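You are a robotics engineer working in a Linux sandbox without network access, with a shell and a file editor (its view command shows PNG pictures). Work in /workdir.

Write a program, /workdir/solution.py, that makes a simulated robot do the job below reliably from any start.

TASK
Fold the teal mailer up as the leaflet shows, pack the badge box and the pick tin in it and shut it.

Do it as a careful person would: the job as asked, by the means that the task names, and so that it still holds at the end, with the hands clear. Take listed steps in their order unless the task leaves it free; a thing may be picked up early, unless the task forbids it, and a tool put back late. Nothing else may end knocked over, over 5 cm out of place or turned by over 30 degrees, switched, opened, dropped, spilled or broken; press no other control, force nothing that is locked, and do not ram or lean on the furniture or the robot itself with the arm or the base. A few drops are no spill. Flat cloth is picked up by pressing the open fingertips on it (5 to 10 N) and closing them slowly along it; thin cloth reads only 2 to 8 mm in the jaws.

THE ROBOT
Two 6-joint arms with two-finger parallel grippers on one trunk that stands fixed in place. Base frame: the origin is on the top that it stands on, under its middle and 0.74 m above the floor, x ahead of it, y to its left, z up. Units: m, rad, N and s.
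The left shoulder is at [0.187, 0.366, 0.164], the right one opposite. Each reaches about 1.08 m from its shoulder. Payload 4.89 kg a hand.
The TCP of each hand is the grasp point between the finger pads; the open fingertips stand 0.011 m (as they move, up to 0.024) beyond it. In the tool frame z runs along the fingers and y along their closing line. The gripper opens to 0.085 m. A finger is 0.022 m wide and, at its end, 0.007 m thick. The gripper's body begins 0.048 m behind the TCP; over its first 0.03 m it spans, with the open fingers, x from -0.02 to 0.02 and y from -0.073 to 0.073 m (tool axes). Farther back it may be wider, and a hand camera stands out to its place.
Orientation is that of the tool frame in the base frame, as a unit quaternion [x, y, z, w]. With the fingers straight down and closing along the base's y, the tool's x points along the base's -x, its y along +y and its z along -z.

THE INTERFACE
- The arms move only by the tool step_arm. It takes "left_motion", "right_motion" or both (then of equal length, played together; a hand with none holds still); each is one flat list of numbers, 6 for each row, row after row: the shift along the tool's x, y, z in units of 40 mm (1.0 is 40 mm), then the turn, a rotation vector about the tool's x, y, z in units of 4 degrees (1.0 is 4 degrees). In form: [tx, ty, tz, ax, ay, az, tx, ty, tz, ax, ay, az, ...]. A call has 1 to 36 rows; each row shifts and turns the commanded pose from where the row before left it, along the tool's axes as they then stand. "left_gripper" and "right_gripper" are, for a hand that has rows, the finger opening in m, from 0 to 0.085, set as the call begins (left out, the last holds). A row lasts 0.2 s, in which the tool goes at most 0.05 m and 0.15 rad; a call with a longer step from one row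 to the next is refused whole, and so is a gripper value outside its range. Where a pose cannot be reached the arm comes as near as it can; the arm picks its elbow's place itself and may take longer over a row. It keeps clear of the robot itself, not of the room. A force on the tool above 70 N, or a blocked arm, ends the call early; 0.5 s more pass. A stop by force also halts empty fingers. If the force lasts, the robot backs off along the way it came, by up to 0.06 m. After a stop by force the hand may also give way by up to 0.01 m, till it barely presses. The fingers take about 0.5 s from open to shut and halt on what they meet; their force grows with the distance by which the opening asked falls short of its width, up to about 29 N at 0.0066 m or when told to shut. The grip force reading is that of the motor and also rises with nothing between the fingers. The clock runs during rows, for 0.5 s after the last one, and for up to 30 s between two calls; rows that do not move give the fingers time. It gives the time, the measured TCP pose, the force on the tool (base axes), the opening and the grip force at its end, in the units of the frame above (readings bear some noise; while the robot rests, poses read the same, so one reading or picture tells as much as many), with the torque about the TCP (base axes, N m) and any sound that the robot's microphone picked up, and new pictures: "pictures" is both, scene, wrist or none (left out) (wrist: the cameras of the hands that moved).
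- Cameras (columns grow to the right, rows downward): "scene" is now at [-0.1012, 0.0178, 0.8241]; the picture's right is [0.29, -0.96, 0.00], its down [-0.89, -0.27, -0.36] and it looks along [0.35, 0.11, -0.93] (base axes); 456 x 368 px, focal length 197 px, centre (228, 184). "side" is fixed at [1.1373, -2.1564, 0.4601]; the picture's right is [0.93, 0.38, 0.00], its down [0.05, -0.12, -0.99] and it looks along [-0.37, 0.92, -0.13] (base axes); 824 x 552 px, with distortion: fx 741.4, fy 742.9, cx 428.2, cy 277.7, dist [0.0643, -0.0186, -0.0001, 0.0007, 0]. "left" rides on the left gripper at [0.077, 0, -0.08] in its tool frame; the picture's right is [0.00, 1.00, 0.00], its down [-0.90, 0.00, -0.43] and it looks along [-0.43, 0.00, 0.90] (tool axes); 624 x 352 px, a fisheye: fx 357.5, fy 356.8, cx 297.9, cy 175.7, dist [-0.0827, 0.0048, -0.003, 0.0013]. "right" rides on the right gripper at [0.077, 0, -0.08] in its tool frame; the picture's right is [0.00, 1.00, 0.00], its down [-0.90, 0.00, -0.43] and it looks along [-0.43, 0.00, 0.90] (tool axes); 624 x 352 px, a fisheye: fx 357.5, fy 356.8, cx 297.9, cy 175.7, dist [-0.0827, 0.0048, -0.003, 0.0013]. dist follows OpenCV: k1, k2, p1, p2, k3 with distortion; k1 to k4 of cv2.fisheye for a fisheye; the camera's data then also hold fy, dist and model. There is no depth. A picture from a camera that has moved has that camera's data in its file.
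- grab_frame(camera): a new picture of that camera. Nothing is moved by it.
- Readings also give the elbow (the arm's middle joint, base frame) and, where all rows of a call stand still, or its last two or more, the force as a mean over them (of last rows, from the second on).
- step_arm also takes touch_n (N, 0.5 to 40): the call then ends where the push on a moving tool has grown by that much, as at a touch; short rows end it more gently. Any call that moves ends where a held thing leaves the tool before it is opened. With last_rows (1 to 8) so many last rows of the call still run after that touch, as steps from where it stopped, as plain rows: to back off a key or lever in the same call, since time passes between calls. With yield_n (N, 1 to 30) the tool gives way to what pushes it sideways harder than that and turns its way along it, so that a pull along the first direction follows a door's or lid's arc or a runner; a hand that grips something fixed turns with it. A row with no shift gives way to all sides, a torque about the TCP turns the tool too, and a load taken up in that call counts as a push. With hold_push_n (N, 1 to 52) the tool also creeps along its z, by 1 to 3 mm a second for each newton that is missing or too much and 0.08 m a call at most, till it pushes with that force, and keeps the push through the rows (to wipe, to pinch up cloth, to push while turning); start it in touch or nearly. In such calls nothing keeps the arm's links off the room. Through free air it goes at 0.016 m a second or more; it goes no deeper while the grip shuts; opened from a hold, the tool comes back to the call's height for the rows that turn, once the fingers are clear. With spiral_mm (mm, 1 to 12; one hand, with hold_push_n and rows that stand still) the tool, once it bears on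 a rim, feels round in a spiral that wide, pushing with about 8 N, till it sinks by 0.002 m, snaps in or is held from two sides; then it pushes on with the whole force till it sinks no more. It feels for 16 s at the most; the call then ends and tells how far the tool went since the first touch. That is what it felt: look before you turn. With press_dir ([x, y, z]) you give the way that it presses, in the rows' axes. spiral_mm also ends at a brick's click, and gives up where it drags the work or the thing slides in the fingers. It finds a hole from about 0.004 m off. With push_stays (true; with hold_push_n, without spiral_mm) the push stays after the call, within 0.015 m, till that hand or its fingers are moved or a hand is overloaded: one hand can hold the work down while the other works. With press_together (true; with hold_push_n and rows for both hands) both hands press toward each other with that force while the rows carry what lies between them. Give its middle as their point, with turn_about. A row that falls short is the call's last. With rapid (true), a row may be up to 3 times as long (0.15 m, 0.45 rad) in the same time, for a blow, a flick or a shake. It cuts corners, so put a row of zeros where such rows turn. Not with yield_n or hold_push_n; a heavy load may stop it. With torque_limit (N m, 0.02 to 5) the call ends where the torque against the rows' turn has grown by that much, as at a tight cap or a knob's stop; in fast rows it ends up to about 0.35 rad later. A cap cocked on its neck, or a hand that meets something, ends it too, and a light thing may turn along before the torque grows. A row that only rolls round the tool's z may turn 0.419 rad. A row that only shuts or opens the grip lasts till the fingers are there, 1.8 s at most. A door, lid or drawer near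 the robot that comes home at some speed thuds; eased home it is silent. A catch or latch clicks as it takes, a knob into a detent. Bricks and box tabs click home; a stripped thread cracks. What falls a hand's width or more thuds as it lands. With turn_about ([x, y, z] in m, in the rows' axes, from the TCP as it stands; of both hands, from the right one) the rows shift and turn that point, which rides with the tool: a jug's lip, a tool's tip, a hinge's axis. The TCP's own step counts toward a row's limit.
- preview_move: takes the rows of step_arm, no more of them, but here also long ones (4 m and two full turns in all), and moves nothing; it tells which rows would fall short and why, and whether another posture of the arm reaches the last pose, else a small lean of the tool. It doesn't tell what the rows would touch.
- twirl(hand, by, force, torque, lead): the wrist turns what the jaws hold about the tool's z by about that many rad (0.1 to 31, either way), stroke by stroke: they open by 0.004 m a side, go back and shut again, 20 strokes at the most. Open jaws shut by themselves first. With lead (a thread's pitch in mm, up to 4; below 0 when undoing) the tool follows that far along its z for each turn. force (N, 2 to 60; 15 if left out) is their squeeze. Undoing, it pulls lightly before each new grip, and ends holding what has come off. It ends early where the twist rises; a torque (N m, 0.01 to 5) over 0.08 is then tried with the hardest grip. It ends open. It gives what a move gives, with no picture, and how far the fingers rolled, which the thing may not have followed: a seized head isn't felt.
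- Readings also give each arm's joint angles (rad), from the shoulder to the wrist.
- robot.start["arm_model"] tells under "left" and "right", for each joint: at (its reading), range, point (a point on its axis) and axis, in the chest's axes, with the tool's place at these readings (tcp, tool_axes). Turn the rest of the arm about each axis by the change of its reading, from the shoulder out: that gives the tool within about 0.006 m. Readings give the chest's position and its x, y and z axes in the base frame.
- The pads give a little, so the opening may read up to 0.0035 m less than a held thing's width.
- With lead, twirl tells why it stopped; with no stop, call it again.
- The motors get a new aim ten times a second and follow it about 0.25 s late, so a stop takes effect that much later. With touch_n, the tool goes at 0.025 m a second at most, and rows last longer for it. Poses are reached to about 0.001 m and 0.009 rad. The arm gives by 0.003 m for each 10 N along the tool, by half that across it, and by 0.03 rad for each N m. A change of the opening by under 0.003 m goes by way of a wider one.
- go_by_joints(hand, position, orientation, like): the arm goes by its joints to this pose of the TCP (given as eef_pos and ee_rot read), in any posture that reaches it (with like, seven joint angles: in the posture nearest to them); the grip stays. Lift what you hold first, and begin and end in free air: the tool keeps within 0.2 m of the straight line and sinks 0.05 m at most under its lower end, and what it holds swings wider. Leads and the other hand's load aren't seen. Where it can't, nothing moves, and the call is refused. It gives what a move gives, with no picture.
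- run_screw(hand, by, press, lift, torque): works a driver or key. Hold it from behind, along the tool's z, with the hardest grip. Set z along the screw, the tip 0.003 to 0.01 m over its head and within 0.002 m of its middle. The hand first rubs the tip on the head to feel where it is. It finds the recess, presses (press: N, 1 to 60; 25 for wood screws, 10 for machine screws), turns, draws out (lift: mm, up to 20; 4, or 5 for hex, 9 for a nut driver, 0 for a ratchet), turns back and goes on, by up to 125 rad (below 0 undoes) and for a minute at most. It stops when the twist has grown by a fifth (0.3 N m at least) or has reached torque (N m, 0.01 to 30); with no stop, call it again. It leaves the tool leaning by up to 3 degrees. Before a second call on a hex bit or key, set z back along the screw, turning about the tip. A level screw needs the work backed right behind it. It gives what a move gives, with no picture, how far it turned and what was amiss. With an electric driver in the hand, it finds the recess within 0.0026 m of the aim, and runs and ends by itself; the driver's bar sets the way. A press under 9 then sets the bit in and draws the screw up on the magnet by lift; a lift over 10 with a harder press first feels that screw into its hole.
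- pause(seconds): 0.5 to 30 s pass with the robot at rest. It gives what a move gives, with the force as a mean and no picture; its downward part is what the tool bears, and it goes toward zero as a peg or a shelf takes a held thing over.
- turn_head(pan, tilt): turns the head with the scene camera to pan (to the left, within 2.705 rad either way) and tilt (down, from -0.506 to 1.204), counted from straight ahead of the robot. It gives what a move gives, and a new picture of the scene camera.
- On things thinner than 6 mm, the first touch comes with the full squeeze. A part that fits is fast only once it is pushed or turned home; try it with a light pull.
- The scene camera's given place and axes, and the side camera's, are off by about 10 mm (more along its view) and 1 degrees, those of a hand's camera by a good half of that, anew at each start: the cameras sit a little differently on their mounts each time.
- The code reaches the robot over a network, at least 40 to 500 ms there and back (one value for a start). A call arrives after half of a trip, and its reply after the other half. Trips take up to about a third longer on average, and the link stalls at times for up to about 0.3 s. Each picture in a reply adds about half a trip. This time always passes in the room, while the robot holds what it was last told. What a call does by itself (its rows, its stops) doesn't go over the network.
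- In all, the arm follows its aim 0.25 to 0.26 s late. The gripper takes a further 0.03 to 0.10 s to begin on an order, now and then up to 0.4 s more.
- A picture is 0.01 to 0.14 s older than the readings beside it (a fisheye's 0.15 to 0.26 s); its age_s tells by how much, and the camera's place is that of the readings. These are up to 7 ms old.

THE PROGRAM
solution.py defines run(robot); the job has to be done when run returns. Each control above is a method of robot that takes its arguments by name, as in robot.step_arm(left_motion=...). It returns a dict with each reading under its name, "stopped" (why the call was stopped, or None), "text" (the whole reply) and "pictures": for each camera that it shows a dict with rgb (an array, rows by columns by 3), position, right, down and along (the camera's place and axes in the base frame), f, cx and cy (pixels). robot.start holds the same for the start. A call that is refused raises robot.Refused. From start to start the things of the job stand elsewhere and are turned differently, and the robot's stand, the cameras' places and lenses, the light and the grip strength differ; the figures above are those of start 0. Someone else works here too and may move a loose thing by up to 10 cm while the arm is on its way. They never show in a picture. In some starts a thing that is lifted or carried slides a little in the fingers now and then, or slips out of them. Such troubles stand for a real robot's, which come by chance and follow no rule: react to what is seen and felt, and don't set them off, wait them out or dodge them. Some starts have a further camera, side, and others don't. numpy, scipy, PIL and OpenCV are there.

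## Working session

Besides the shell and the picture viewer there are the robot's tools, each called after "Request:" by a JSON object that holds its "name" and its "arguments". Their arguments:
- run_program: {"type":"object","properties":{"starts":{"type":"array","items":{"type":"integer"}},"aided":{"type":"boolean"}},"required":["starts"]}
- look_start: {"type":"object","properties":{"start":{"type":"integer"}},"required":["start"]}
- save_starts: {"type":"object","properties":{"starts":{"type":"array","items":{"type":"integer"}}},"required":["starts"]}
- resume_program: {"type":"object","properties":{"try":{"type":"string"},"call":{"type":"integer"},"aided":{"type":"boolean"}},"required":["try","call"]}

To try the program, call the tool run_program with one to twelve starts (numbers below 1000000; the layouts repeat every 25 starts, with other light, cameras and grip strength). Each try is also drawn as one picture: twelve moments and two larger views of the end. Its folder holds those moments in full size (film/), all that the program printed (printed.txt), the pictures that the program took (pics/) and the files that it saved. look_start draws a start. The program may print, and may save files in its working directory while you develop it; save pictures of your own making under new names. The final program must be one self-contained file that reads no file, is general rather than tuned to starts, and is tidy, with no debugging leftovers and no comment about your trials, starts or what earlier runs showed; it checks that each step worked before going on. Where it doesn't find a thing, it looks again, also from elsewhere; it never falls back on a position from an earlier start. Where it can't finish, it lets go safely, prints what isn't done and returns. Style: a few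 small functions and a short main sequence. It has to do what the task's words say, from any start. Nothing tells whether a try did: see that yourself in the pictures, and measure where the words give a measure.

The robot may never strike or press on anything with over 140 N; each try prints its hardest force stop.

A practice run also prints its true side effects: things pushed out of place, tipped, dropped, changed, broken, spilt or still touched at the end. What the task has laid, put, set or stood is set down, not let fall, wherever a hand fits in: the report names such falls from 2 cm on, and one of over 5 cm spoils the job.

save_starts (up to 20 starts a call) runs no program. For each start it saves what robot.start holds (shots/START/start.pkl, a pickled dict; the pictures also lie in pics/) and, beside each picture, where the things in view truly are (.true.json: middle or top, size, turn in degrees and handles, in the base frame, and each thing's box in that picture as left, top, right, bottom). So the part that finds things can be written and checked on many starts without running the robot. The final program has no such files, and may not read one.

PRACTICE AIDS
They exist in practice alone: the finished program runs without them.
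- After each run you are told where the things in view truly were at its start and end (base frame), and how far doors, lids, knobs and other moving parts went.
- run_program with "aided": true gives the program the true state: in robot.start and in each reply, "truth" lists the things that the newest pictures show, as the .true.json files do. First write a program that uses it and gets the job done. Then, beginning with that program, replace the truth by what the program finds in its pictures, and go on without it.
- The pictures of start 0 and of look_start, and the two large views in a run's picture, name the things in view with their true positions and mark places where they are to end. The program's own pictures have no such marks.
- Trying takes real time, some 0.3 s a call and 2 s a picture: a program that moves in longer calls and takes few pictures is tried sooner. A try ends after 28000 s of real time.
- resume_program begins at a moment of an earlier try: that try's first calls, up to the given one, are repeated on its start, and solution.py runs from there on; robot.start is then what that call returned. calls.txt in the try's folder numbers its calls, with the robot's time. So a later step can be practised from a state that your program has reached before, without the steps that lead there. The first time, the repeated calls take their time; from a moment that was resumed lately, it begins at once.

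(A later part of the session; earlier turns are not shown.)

```bash
cd /workdir; cat job.py; cat dev.py
```

```text
OWN_LINKS = [i for i in range(len(LINK_RADII)) if i not in (7, 8, 12)]
SURVEY = [((0.58, 0.25), 180), ((0.22, 0.12), 30), ((0.22, 0.45), 0), ((0.50, 0.55), 120), ((0.05, 0.20), -20)]
ASTRAY = np.arange(-0.132, 0.133, 0.012), np.arange(-40, 41, 5)
TRIES = {"slide": 14, "pack": 8}


class Lookout(Rig):
    """The robot, and what its hand cameras have shown of the mailer and of the things around it."""

    def __init__(self, robot):
        super().__init__(robot)
        self.fix, self.table, self.shape, self.items = np.zeros(12), None, None, {}

    def obstacles(self, but=None):
        """Points on the mailer and on everything else, but for one item."""
        clutter = self.table.clutter({name: frame for name, frame in self.items.items() if name != but})
        return np.vstack([clutter, self.shape.frame.point(surface(self.shape.angles))])

    def view(self, hand):
        links = np.vstack([self.links(hand)[OWN_LINKS], self.links(opposite(hand)), POST])
        radii, fix = np.r_[LINK_RADII[OWN_LINKS], LINK_RADII, POST_RADII], self.fix.reshape(2, 6)[HANDS.index(hand)]
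        return View(self.robot.grab_frame(camera=hand)["pictures"][hand], fix, links, radii)

    def views(self, hands=HANDS):
        self.pause(0.5)
        return [self.view(hand) for hand in hands]

    def vantage(self, hand, others, target, azimuth, lean, distance):
        """The clear viewpoint nearest to a wanted one: how far off it is, its pose, and the arm's links there."""
        arm, offs = self.arms[hand], np.array(list(itertools.product(range(-180, 180, 15), (0, -15, 15, -30), (0, 0.09))))
        poses = [viewpoint(target, azimuth + a, lean + b, distance + c) for a, b, c in offs]
        q = np.nan_to_num(arm.joints(*map(np.array, zip(*poses))))
        cost = abs(offs) @ [1, 1.2, 200] + 25 * q[:, 0] + 5e3 * np.maximum(0.028 - self.room(hand, q, OPEN, others), 0)
        return cost.min(), poses[cost.argmin()], capsules(arm, q[cost.argmin()], OPEN)

    def watch(self, *wishes):
        """Pictures by both hands, from as near to two wanted viewpoints as they can get."""
        def choice(first, second, one, two):
            cost, pose, links = self.vantage(first, self.drawn_up(second), *one)
            more, other, _ = self.vantage(second, links, *two)
            return cost + more, {first: (pose, OPEN), second: (other, OPEN)}

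        choices = [choice(*hands, *order) for hands in (HANDS, HANDS[::-1]) for order in (wishes, wishes[::-1])]
        for _, goals in sorted(choices, key=lambda choice: choice[0]):
            with suppress(Stuck):
                self.arrange(goals)
                break
        return self.views()

    def watch_from(self, azimuths, target, lean, distance):
        self.things = self.obstacles()
        return self.watch(*((target, azimuth, lean, distance) for azimuth in azimuths))

    def glance(self, hand):
        """Pictures all round a raised wrist, taken without swinging the shoulder into what is not yet seen."""
        arm, views = self.arms[hand], []
        q = arm.joints(*self.aim[hand])
        for wrist, roll in ((65, np.degrees(q[5])), (50, np.copysign(145, q[5])), (50, -np.copysign(145, q[5]))):
            goal = np.r_[q[0], np.radians([0, 65, wrist, 90, roll])]
            if self.travel(hand, np.linspace(q, goal, 120), posed(arm, goal), OPEN):
                raise Stuck(f"the {hand} arm cannot be raised")
            q, views = goal, views + self.views([hand])
        return views

    def survey(self):
        """Find the table, the leaflet, the flat blank and the items."""
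        seen = {hand: self.glance(hand) for hand in HANDS}
        tall, above = Table(*seen.values()).tall, GRID[::5, ::5].reshape(-1, 3) + 0.27 * UP
        away = np.all([np.hypot(*(above - arm.base).T[:2]) > 0.34 for arm in self.arms.values()], 0)
        self.things = np.vstack([tall, above[away]])
        self.fence(tall)
        for number, ((x, y), azimuth) in enumerate(SURVEY):
            views = self.watch(*((np.array([x, side * y, 0]), side * azimuth, -3, 0.62) for side in (1, -1)))
            seen = {hand: seen[hand] + [view] for hand, view in zip(HANDS, views)}
            if number and self.take_stock(seen):
                return
        raise Stuck("the mailer and the two items were not all found")

    def take_stock(self, seen):
        self.table, views = Table(*seen.values()), sum(seen.values(), [])
        guess = Frame(*self.table.tealest[:2], 0), dict.fromkeys(CREASES, 0)
        self.shape = Shape(*guess).sought(views, np.arange(-0.12, 0.121, 0.015), np.arange(0, 360, 8)).refined(views)
        for name in ITEMS:
            places = (item_in(view, name, self.table, np.array([0.3, 0, 0]), 0.8) for view in views[::-1])
            place = next(filter(None, places), None)
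            self.items |= {name: place} if place else {}
        self.table.forget(self.items.values())
        self.fence(self.table.tall)
        return len(self.items) == len(ITEMS) and sum(self.shape.matches(view, 8)[3].sum() for view in views) > 300

    def calibrate(self):
        """Learn how the cameras sit on the hands, from the flat blank seen from all sides."""
        for _ in range(3):
            views = []
            for azimuth, lean, distance in ((45, -10, 0.45), (135, 15, 0.33), (90, -10, 0.33), (0, 15, 0.45)):
                target = self.shape.frame.point((0, 50, 0)) + 0.08 * heading(X, azimuth + np.copysign(75, lean), Y)
                views += self.watch_from((azimuth, azimuth + 180), target, lean, distance)
            self.shape = self.shape.sought(views[-2:], np.arange(-0.12, 0.121, 0.012), np.arange(-40, 41, 5))
            self.shape = self.shape.refined(views).refined(views, fix=self.fix)
            if all(self.shape.shows_in([view], 0.8) for view in views):
                return self.table.trace_rim()
        raise Stuck("the blank could not be measured")

    def look(self, expected=None, changed=()):
        """Measure how the mailer lies and is folded, given how it should by now and which creases were worked."""
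        guesses, views, seen = [self.shape] + [expected] * bool(expected), [], False
        self.shape = guesses[-1]
        for lean, turn, distance in ((26, 0, 0.45), (12, 50, 0.48), (26, -50, 0.42)):
            frame, angles = self.shape.frame, self.shape.angles
            target = frame.point((surface(angles).mean(0) + surface(angles, changed or PANELS).mean(0)) / 2)
            views = views * seen + self.watch_from(frame.yaw + turn - np.array([133, 47]), target, lean, distance)
            seen = self.measure(views, guesses, changed)
            if seen and all(self.shape.evidence(views, name) > 4 for name in changed[:1] if name != "back"):
                break
        if not seen:
            raise Stuck("the mailer could not be measured")
        self.items |= {name: place for name, last in self.items.items() for view in views
                       if (place := item_in(view, name, self.table, last.origin, 0.18))}

    def measure(self, views, guesses, changed):
        """Fit guesses to the views; if they fit badly, allow that the mailer was moved, then that its lid was bent."""
        best = None
        for moved, creases in ((False, changed), (True, changed), (True, list(dict.fromkeys([*changed, "back", "lid", "tuck"])))):
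            starts = [guess.sought(views, *ASTRAY) if moved else guess for guess in guesses]
            shape = max((start.fitted(views, creases) for start in starts), key=lambda shape: shape.score(views))
            if best is None or shape.score(views) > best.score(views) + 10:
                best = shape
            if best.shows_in(views, 0.78):
                break
        if best.shows_in(views, 0.65):
            self.shape = best
        return self.shape is best

    def search(self, name, centre):
        """Where an item lies near a point, looked for from straight above; or None."""
        for azimuth, distance, radius in ((90, 0.42, 0.2), (0, 0.55, 0.35), (45, 0.65, 0.7)):
            for view in self.watch_from((azimuth, azimuth + 180), centre * [1, 1, 0], -15, distance):
                place = item_in(view, name, self.table, centre, radius)
                if place:
                    return place
        return None


class Job(Lookout):
    """Folds, packs and shuts the mailer, step by step from what the cameras show."""

    def __init__(self, robot):
        super().__init__(robot)
        self.done, self.packed, self.tabs, self.setbacks = [], [], {1: 0, -1: 0}, 0

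    def play(self, hand, stroke, frame):
        how, way = dict(stroke.how), stroke.way(frame)
        settle, feel, dwell, carry, relative = (how.pop(key, False) for key in ("settle", "feel", "dwell", "carry", "relative"))
        if relative:
            self.aim[hand] = way[0]
        if "press_dir" in how:
            how["press_dir"] = (how["press_dir"] @ stroke.poses[0][1]).tolist()
        for _ in range(4):
            why = self.follow(hand, way, stroke.gap, **how)
            if carry or "held thing" not in (why or ""):
                break
            way = way[np.argmin([np.linalg.norm(p - self.aim[hand][0]) for p, _ in way]):]
        if feel is not None and feel != bool(why):
            raise Stuck(f"the {hand} hand stopped: {why}" if why else f"the {hand} hand felt nothing")
        if relative and np.linalg.norm(self.pose(hand)[0] - way[-1][0]) > 0.015:
            raise Stuck(f"the {hand} hand slid off the card")
        if settle:
            self.settle(hand)
        if dwell:
            self.pause(dwell)

    def hover(self, goals):
        self.arrange(goals)
        for hand in goals:
            self.settle(hand)

    def steady(self, views):
        return self.shape.stays_in(views)

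    def perform(self, move):
        """Carry out a move on the mailer, with the other hand holding it down or waiting aside."""
        frame, self.things = self.shape.frame, self.obstacles()
        _, hand, plan, pose = move.cast(self.arms, frame, self.table.clutter(self.items))
        other = opposite(hand)
        hold = move.holds and hold_strokes(*pose, frame.local(self.arms[other].base))
        self.hover({hand: plan[0].start(frame), other: hold[0].start(frame) if hold else (pose, self.gap[other])})
        if not self.steady(self.views([hand, other] if hold else [hand])):
            raise Stuck("the mailer has been moved")
        for stroke in hold or ():
            self.play(other, stroke, frame)
        for stroke in plan:
            if hold and self.pose(other)[0][2] < hold[-1].way(frame)[-1][0][2] - 0.013:
                raise Stuck(f"the {other} hand has lost its hold on the mailer")
            self.play(hand, stroke, frame)
        if hold:
            self.follow(other, hold[0].way(frame)[:1], step=0.03)
            self.aim[other] = self.pose(other)

    def recover(self, why):
        """Set down what is carried, let go and lift both hands clear."""
        print("Breaking off:", why)
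        if self.laden and self.holds(self.laden):
            p, R = self.aim[self.laden]
            self.follow(self.laden, [(p * [1, 1, 0] + 0.018 * UP, R)], touch_n=5)
        self.laden, self.setbacks = None, self.setbacks + 1
        for hand in sorted(HANDS, key=lambda hand: np.linalg.norm(self.force(hand)) > 30):
            self.aim[hand] = p, R = self.pose(hand)
            if self.last[hand + "_finger_gap"] > self.gap[hand] + 0.0012:
                self.wait(hand, 3, min(self.last[hand + "_finger_gap"] + 0.016, OPEN))
            if p[2] < 0.3:
                self.follow(hand, [(p + UP * np.clip(0.16 - p[2], 0.03, 0.09), R)], step=0.015)

    def reach_for(self, name, move, hand):
        """Hover over an item until it lies where the hand expects it. Returns the strokes that pick it up."""
        for _ in range(4):
            place, self.things = self.items[name], self.obstacles(name)
            plan = move.cast(self.arms, place, self.things, [hand])[2]
            if plan is None:
                break
            self.hover({hand: plan[0].start(place)})
            seen = item_in(*self.views([hand]), name, self.table, place.origin, 0.1) or self.search(name, place.origin)
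            if seen is None:
                break
            self.items[name] = Frame(*seen.origin[:2], place.yaw + (seen.yaw - place.yaw + 90) % 180 - 90)
            if np.linalg.norm(seen.origin - place.origin) < 0.02:
                if np.linalg.norm(self.aim[hand][0] - plan[0].start(place)[0][0]) > 0.005:
                    self.hover({hand: plan[0].start(self.items[name])})
                return plan
        raise Stuck(f"the {name} is not where the hand can pick it up")

    def holds(self, hand):
        return 0.002 < self.last[hand + "_finger_gap"] - self.gap[hand] < 0.013

    def carry(self, name, hand, pick, put, goal):
        """Pick an item up and set it down at a goal."""
        for stroke in self.reach_for(name, pick, hand):
            self.laden = hand if "carry" in stroke.how else None
            self.play(hand, stroke, self.items[name])
        plan = put.cast(self.arms, goal, self.table.tall, [hand])[2]
        if self.holds(hand):
            self.hover({hand: plan[0].start(goal)})
        if not self.holds(hand):
            raise Stuck(f"the {name} has slipped out of the fingers")
        for stroke in plan:
            self.play(hand, stroke, goal)
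        self.laden = None

    def pack(self, planner):
        """Take the next item toward the box, and see where it then lies."""
        name, floor = min(self.items), 3 + sum(ITEMS[name][2] for name in self.packed)
        hand, pick, put, goal = planner.transfer(name, floor, self.random)
        try:
            self.carry(name, hand, pick, put, goal)
            place = item_in(*self.views([hand]), name, self.table, goal.origin, 0.1, floor * (goal is planner.frame))
            self.setbacks = 0
        except Stuck as why:
            place = self.recover(why)
        place = place or self.search(name, self.aim[hand][0]) or self.search(name, self.items[name].origin)
        if place is None:
            raise Stuck(f"the {name} cannot be found")
        self.items[name] = place
        self.look()
        if (abs(self.shape.frame.local(self.items[name].origin)[:2]) < [50, 32]).all():
            self.packed.append(name)
            del self.items[name]

    def work(self, move, goal, gives):
        """Carry out a move that should take the mailer to a goal or fold it, and see what came of it."""
        clicks = self.clicks
        try:
            self.perform(move)
            self.setbacks = 0
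        except Stuck as why:
            self.recover(why)
        for side in (1, -1):
            if "top" + mark(side) in gives:
                looked_square = sum(self.shape.angles[name + mark(side)] for name in WALL) > 255
                self.tabs[side] += self.clicks - clicks + (looked_square and not self.setbacks)
                if self.tabs[side] < 2:
                    gives = {name + mark(side): angle for name, angle in zip(WALL, (86, 41, 66))}
        angles = self.shape.angles | gives
        self.look(Shape(goal, angles), [name for name in gives if name in loose(angles) and gives[name] > 15])

    def doubt(self, crease, most):
        """Take a flap that is hard to see, and may have been dragged along, to be folded no further than so much."""
        self.shape = Shape(self.shape.frame, self.shape.angles | {crease: min(self.shape.angles[crease], most)})

    def advance(self):
        """Do the next step, or slide the mailer to where it can be done. Returns which it was."""
        frame = self.shape.frame
        planner = Planner(self.arms, self.table, self.items, frame, self.shape.angles)
        steps = planner.prospects(frame, 0.0015)
        if not steps or self.setbacks % 3 == 2 or list(steps) == ["tuck"] and not self.done:
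            self.work(*planner.relocation(self.random), {})
            return "slide"
        step = next(iter(steps))
        if step == "pack":
            self.pack(planner)
        else:
            self.work(steps[step][0], frame, RECIPES[step][1])
        ear = "front ear" + step[-1]
        if step[:-1] in ("back ear", "wall") and ear in loose(self.shape.angles):
            self.doubt(ear, 70)
        return step

    def run(self):
        try:
            self.survey()
            self.calibrate()
            while pending(self.shape.angles, self.items):
                if self.done and self.done.count(self.done[-1]) >= TRIES.get(self.done[-1], 6):
                    raise Stuck(f"the step '{self.done[-1]}' does not succeed")
                self.done.append(self.advance())
            print("The mailer is folded, packed and shut.")
        except (Stuck, self.robot.Refused) as why:
            self.recover(why)
            print("Not done:", ", ".join(pending(self.shape.angles, self.items)) if self.shape else "all", "and what follows.")
exec(open('/workdir/lab.py').read())
import os,re,glob,traceback
TN={'front wall':'front','back wall':'back','lid':'lid','tuck flap':'tuck'}
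for _w,_m in(('left','-'),('right','+')):
    for _a,_b in(('front ear','front ear'),('back ear','back ear'),('outer wall','outer'),('wall top','top'),('inner wall','inner'),('lid wing','wing')): TN[f'{_w} {_a}']=_b+_m
SH={n:{'front':'F','back':'B','front ear':'eF','back ear':'eB','outer':'o','top':'t','inner':'i','wing':'w'}.get(n.rstrip('+-'),n.rstrip('+-'))+n[len(n.rstrip('+-')):] for n in CREASES}
def angles(T):
    A={TN[t['name'][12:]]:t['now'] for t in T if 'moves' in t and t['name'][12:] in TN}; l=thing(T,'teal mailer lid'); f='back' not in A and l and fit_truth(T)
    if f: p=f.local(np.array(l['pivot'])); A['back']=float(np.degrees(np.arctan2(p[2]-1.5,p[1]-52.5)))
    return A
def thing(T,n): return next((t for t in T if t['name']==n),None)
def fit_truth(T):
    A=[];B=[];ys=[]; PIV={'front':(0,-52.5),'back':(0,52.5),'outer-':(-83,0),'outer+':(83,0)}
    for t in {t['name']:t for t in T}.values():
        n=TN.get(t['name'][12:]) if 'moves' in t else None
        if t['name']=='teal mailer': A.append((0,0));B.append(t['centre'][:2]); ys.append((t['yaw'],0.7))
        elif n in PIV: A.append(PIV[n]);B.append(t['pivot'][:2])
        if n in('outer+','outer-'): ys.append((np.degrees(np.arctan2(t['axis'][1],t['axis'][0]))+(90 if n=='outer+' else -90),1.5))
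    if not ys: return None
    A=np.array(A)/1000;B=np.array(B); a=A-A.mean(0); q=B-B.mean(0)
    if len(A)>2: ys.append((np.degrees(np.arctan2((a[:,0]*q[:,1]-a[:,1]*q[:,0]).sum(),(a*q).sum())),1.))
    yaw=np.degrees(np.angle(sum(w*np.exp(1j*np.radians(y)) for y,w in ys)))
    return Frame(*(B.mean(0)-turned(UP,yaw)[:2,:2]@A.mean(0)),yaw)
def ang(A): return ' '.join(f'{SH[k]}={A[k]:.0f}' for k in CREASES if abs(A.get(k,0))>2.5 and A[k]!=90)+''.join(f' L{mark(s)}' for s in(1,-1) if A.get('top'+mark(s))==90)
def errs(sh,T,tol=3):
    f=fit_truth(T); A=angles(T)
    if f is None: return ''
    return 'err'+fv(np.r_[f.local(sh.frame.origin)[:2],(sh.frame.yaw-f.yaw+180)%360-180],1)+''.join(f' {SH[k]}{sh.angles[k]:.0f}/{v:.0f}' for k,v in A.items() if abs(v-sh.angles[k])>(tol if k in loose(sh.angles) else 12))
def pack_shape(s): return s and (xyy(s.frame),dict(s.angles))
def unpack_shape(p): return p and Shape(Frame(*p[0]),dict(p[1]))
def unpack_views(L): return [View(dict(v['pic'],rgb=cv2.imdecode(v['png'],1)),v['fix'],v['links'],v['radii']) for v in L]
_View=View
class View(_View):
    def __init__(s,picture,fix,links,radii): _View.__init__(s,picture,fix,links,radii); s.args=links,radii
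class Spy:
    def __init__(s,r,n=0): s.r=r; s.n=n; s.truth=[]; s.log=open('log.txt','a',buffering=1); s.start=r.start; s.Refused=r.Refused; s.t=0
    def __getattr__(s,name):
        f=getattr(s.r,name)
        def g(**k):
            s.n+=1; r=f(**k); s.truth=r.get('truth') or []; s.t=r.get('time_s',s.t)
            m=re.search('heard:.*',r['text'])
            if m: print('   ',m.group(0)[:80],file=s.log); re.search('thud|crack',m.group(0)) and print('SOUND',m.group(0)[:60])
            if 'short' in r['text'] or 'posture' in r['text']: print('    text:',[l for l in r['text'].split('\n') if 'short' in l or 'posture' in l][0][:200],file=s.log)
            if r.get('stopped') and 'as was asked' not in r['stopped']: print('    stopped:',r['stopped'][:150],file=s.log)
            return r
        return g
class D(Job):
    TRUTH=False; STOP=None; k=0; prev={}; line=''
    def say(s,*a): print(*a,file=s.robot.log)
    def note(s,*a): s.line+=' '+' '.join(map(str,a)); s.say(*a)
    def flush(s): print(s.line.strip(),flush=True); s.line=''
    def view(s,hand):
        v=Job.view(s,hand); v.truth=s.robot.truth; v.hand=hand; s.recent.append(v); return v
    def dump(s,tag,views=None,**k):
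        views=s.recent if views is None else views; s.k+=1
        pickle.dump(dict(views=[dict(pic={a:b for a,b in v.picture.items() if a!='rgb'},png=cv2.imencode('.png',v.picture['rgb'])[1],fix=v.fix.copy(),links=v.args[0],radii=v.args[1],hand=v.hand) for v in views],truth=sum((v.truth for v in views),[]),shape=pack_shape(s.shape),**k),open(f'v{s.robot.n:04d}_{s.k:02d}{tag}.pkl','wb')); s.recent=[]
    def survey(s):
        try: Job.survey(s)
        finally:
            T=sum((v.truth for v in s.recent),[]); n=len(s.recent); s.dump('survey')
            if s.table: s.note('survey',n,ff(s.shape.frame),errs(s.shape,T),'leaflet',s.table.leaflet and ff(s.table.leaflet),*[k[:5]+ff(f) for k,f in s.items.items()],'pan',*[fv(np.degrees(a.range[0])) for a in s.arms.values()])
    def calibrate(s):
        try: Job.calibrate(s)
        finally:
            V=s.recent[-8:]; s.note('| cal',len(s.recent),errs(s.shape,sum((v.truth for v in V),[])),fv([100*s.shape.agreement([v]).mean() for v in V])); s.say(fv(s.fix,2)); s.dump('calib'); s.flush()
    def measure(s,views,guesses,changed):
        t=time.process_time(); ok=Job.measure(s,views,guesses,changed); T=sum((v.truth for v in views),[])
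        s.note('->' if ok else 'NOFIT',f'{100*s.shape.agreement(views).mean():.0f}%',fv([s.shape.evidence(views,c) for c in changed]),errs(s.shape,T)); s.say(f'  fit {time.process_time()-t:.1f}s true',ang(angles(T)))
        s.dump('look',views[-2:],earlier=len(views)-2,guesses=[pack_shape(g) for g in guesses],changed=list(changed))
        if s.TRUTH and fit_truth(T):
            A=s.shape.angles|{k:float(v)+1e-3 for k,v in angles(T).items()}
            for d in(1,-1):
                if s.tabs[d]>=2 and A['outer'+mark(d)]>80: A|=square(d)
            s.shape=Shape(fit_truth(T),A); return True
        return ok
    def steady(s,views):
        ok=Job.steady(s,views); T=sum((v.truth for v in views),[]); s.dump('hover',views,ok=ok)
        if not ok: s.note('MOVED?',errs(s.shape,T))
        return ok or s.TRUTH
    def perform(s,move):
        c=move.cast(s.arms,s.shape.frame,s.table.clutter(s.items)); s.plan=c[2] or []
        s.note(c[1] and c[1][0]+f'{c[0]*1000:.0f}'); s.say('  plan',c[2] and move.plans.index(c[2]),move.holds and c[3] and (fv(c[3][0]),fv(c[3][1][:,0],1),fv(-c[3][1][:2,2],2))); Job.perform(s,move)
    def play(s,h,st,frame):
        try: Job.play(s,h,st,frame)
        finally:
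            r=s.last; T=s.robot.truth; A=angles(T); ch={k:v for k,v in A.items() if abs(v-s.prev.get(k,0))>1.9}; s.prev=s.prev|ch; p,R=s.pose(h); m=thing(T,'teal mailer')
            mv=np.r_[s.shape.frame.local(np.array(m['centre']))[:2],(m['yaw']-s.shape.frame.yaw+180)%360-180,m['tilt']] if m else np.zeros(4)
            s.say(' ',s.robot.n,s.plan.index(st) if st in s.plan else '-',h[0]+'!'*bool(r.get('stopped')),fv(frame.local(p+R[:,2]*reach(r[h+'_finger_gap']))),f"g{r[h+'_finger_gap']*1000:.0f}",'F'+fv(frame.R.T@s.force(h)),' '.join(f'{SH[k]}={v:.0f}' for k,v in sorted(ch.items())),f'H{s.force(opposite(h))[2]:.0f}/{1000*s.pose(opposite(h))[0][2]:.0f}' if s.force(opposite(h))[2]>5 else '','M'+fv(mv) if abs(mv).max()>1.5 else '')
    def recover(s,why):
        s.note(f'[{str(why)[:110]}]')
        import contextlib
        with contextlib.redirect_stdout(None): Job.recover(s,why)
    def carry(s,name,hand,pick,put,goal):
        s.plan=[]; s.note(name[:5],hand[0],ff(s.items[name]),'to','box' if goal is s.shape.frame else ff(goal)); Job.carry(s,name,hand,pick,put,goal)
    def pack(s,planner):
        s.recent=[]; views=s.recent
        try: Job.pack(s,planner)
        finally:
            s.dump('pack',views); s.note('packed',len(s.packed),*[n[:5]+fv(np.r_[s.shape.frame.local(np.array(t['centre'])),(t['yaw']-s.shape.frame.yaw+90)%180-90,t.get('tilt',0)]) for n in ITEMS if (t:=thing(sum((v.truth for v in views[::-1]),[]),n))])
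    def save(s):
        t=dict(s.table.__dict__); t['leaflet']=t['shown']=None
        pickle.dump(dict(table=t,fix=s.fix,shape=pack_shape(s.shape),items={k:xyy(f) for k,f in s.items.items()},range={h:a.range for h,a in s.arms.items()},model=s.model,**{k:getattr(s,k) for k in KEEP}),open(f'state{s.robot.n:04d}.pkl','wb'))
    def load(s,d):
        s.table=Table.__new__(Table); s.table.__dict__.update(d['table']); s.fix[:]=d['fix']; s.shape=unpack_shape(d['shape']); s.items={k:Frame(*v) for k,v in d['items'].items()}
        for h,a in s.arms.items(): a.range=d['range'][h]
        for k in KEEP: k in d and setattr(s,k,d[k])
    def advance(s):
        s.save(); n=s.robot.n; s.say('=== call',n); t=time.process_time(); s.recent=[]; step='?'
        if s.STOP and s.STOP(s): raise SystemExit
        try: step=Job.advance(s); return step
        finally: s.line=f"{n} {SH.get(step,step)}"+s.line+(' '+ff(s.shape.frame) if step=='slide' else ' '+ang({k:s.shape.angles[k] for k in RECIPES[step][1]}) if step in RECIPES else ''); s.say(f'  now {ff(s.shape.frame)} {ang(s.shape.angles)} t={s.robot.t:.0f} cpu={time.process_time()-t:.0f}'); s.flush()
KEEP=('packed','tabs','gap','aim','last','clicks','done','setbacks')
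def dev_run(robot,resume=None,**opts):
    t0=time.time(); d=None; n=0
    if resume: n=resume[1]; d=pickle.load(open(glob.glob(f'/workdir/runs/{resume[0]}/state{n:04d}.pkl')[0],'rb'))
    spy=Spy(robot,n)
    if d: spy.start=d['last']|{'arm_model':d['model']}
    j=D(spy); j.model=spy.start['arm_model']; j.recent=[]; j.__dict__.update(opts)
    if d: j.load(d); j.survey=j.calibrate=lambda:None
    try: j.run()
    except SystemExit: pass
    except Exception: j.flush(); print(traceback.format_exc()[-900:])
    j.line and j.flush(); print('real',round(time.time()-t0),'sim',round(spy.t),'calls',spy.n)
```

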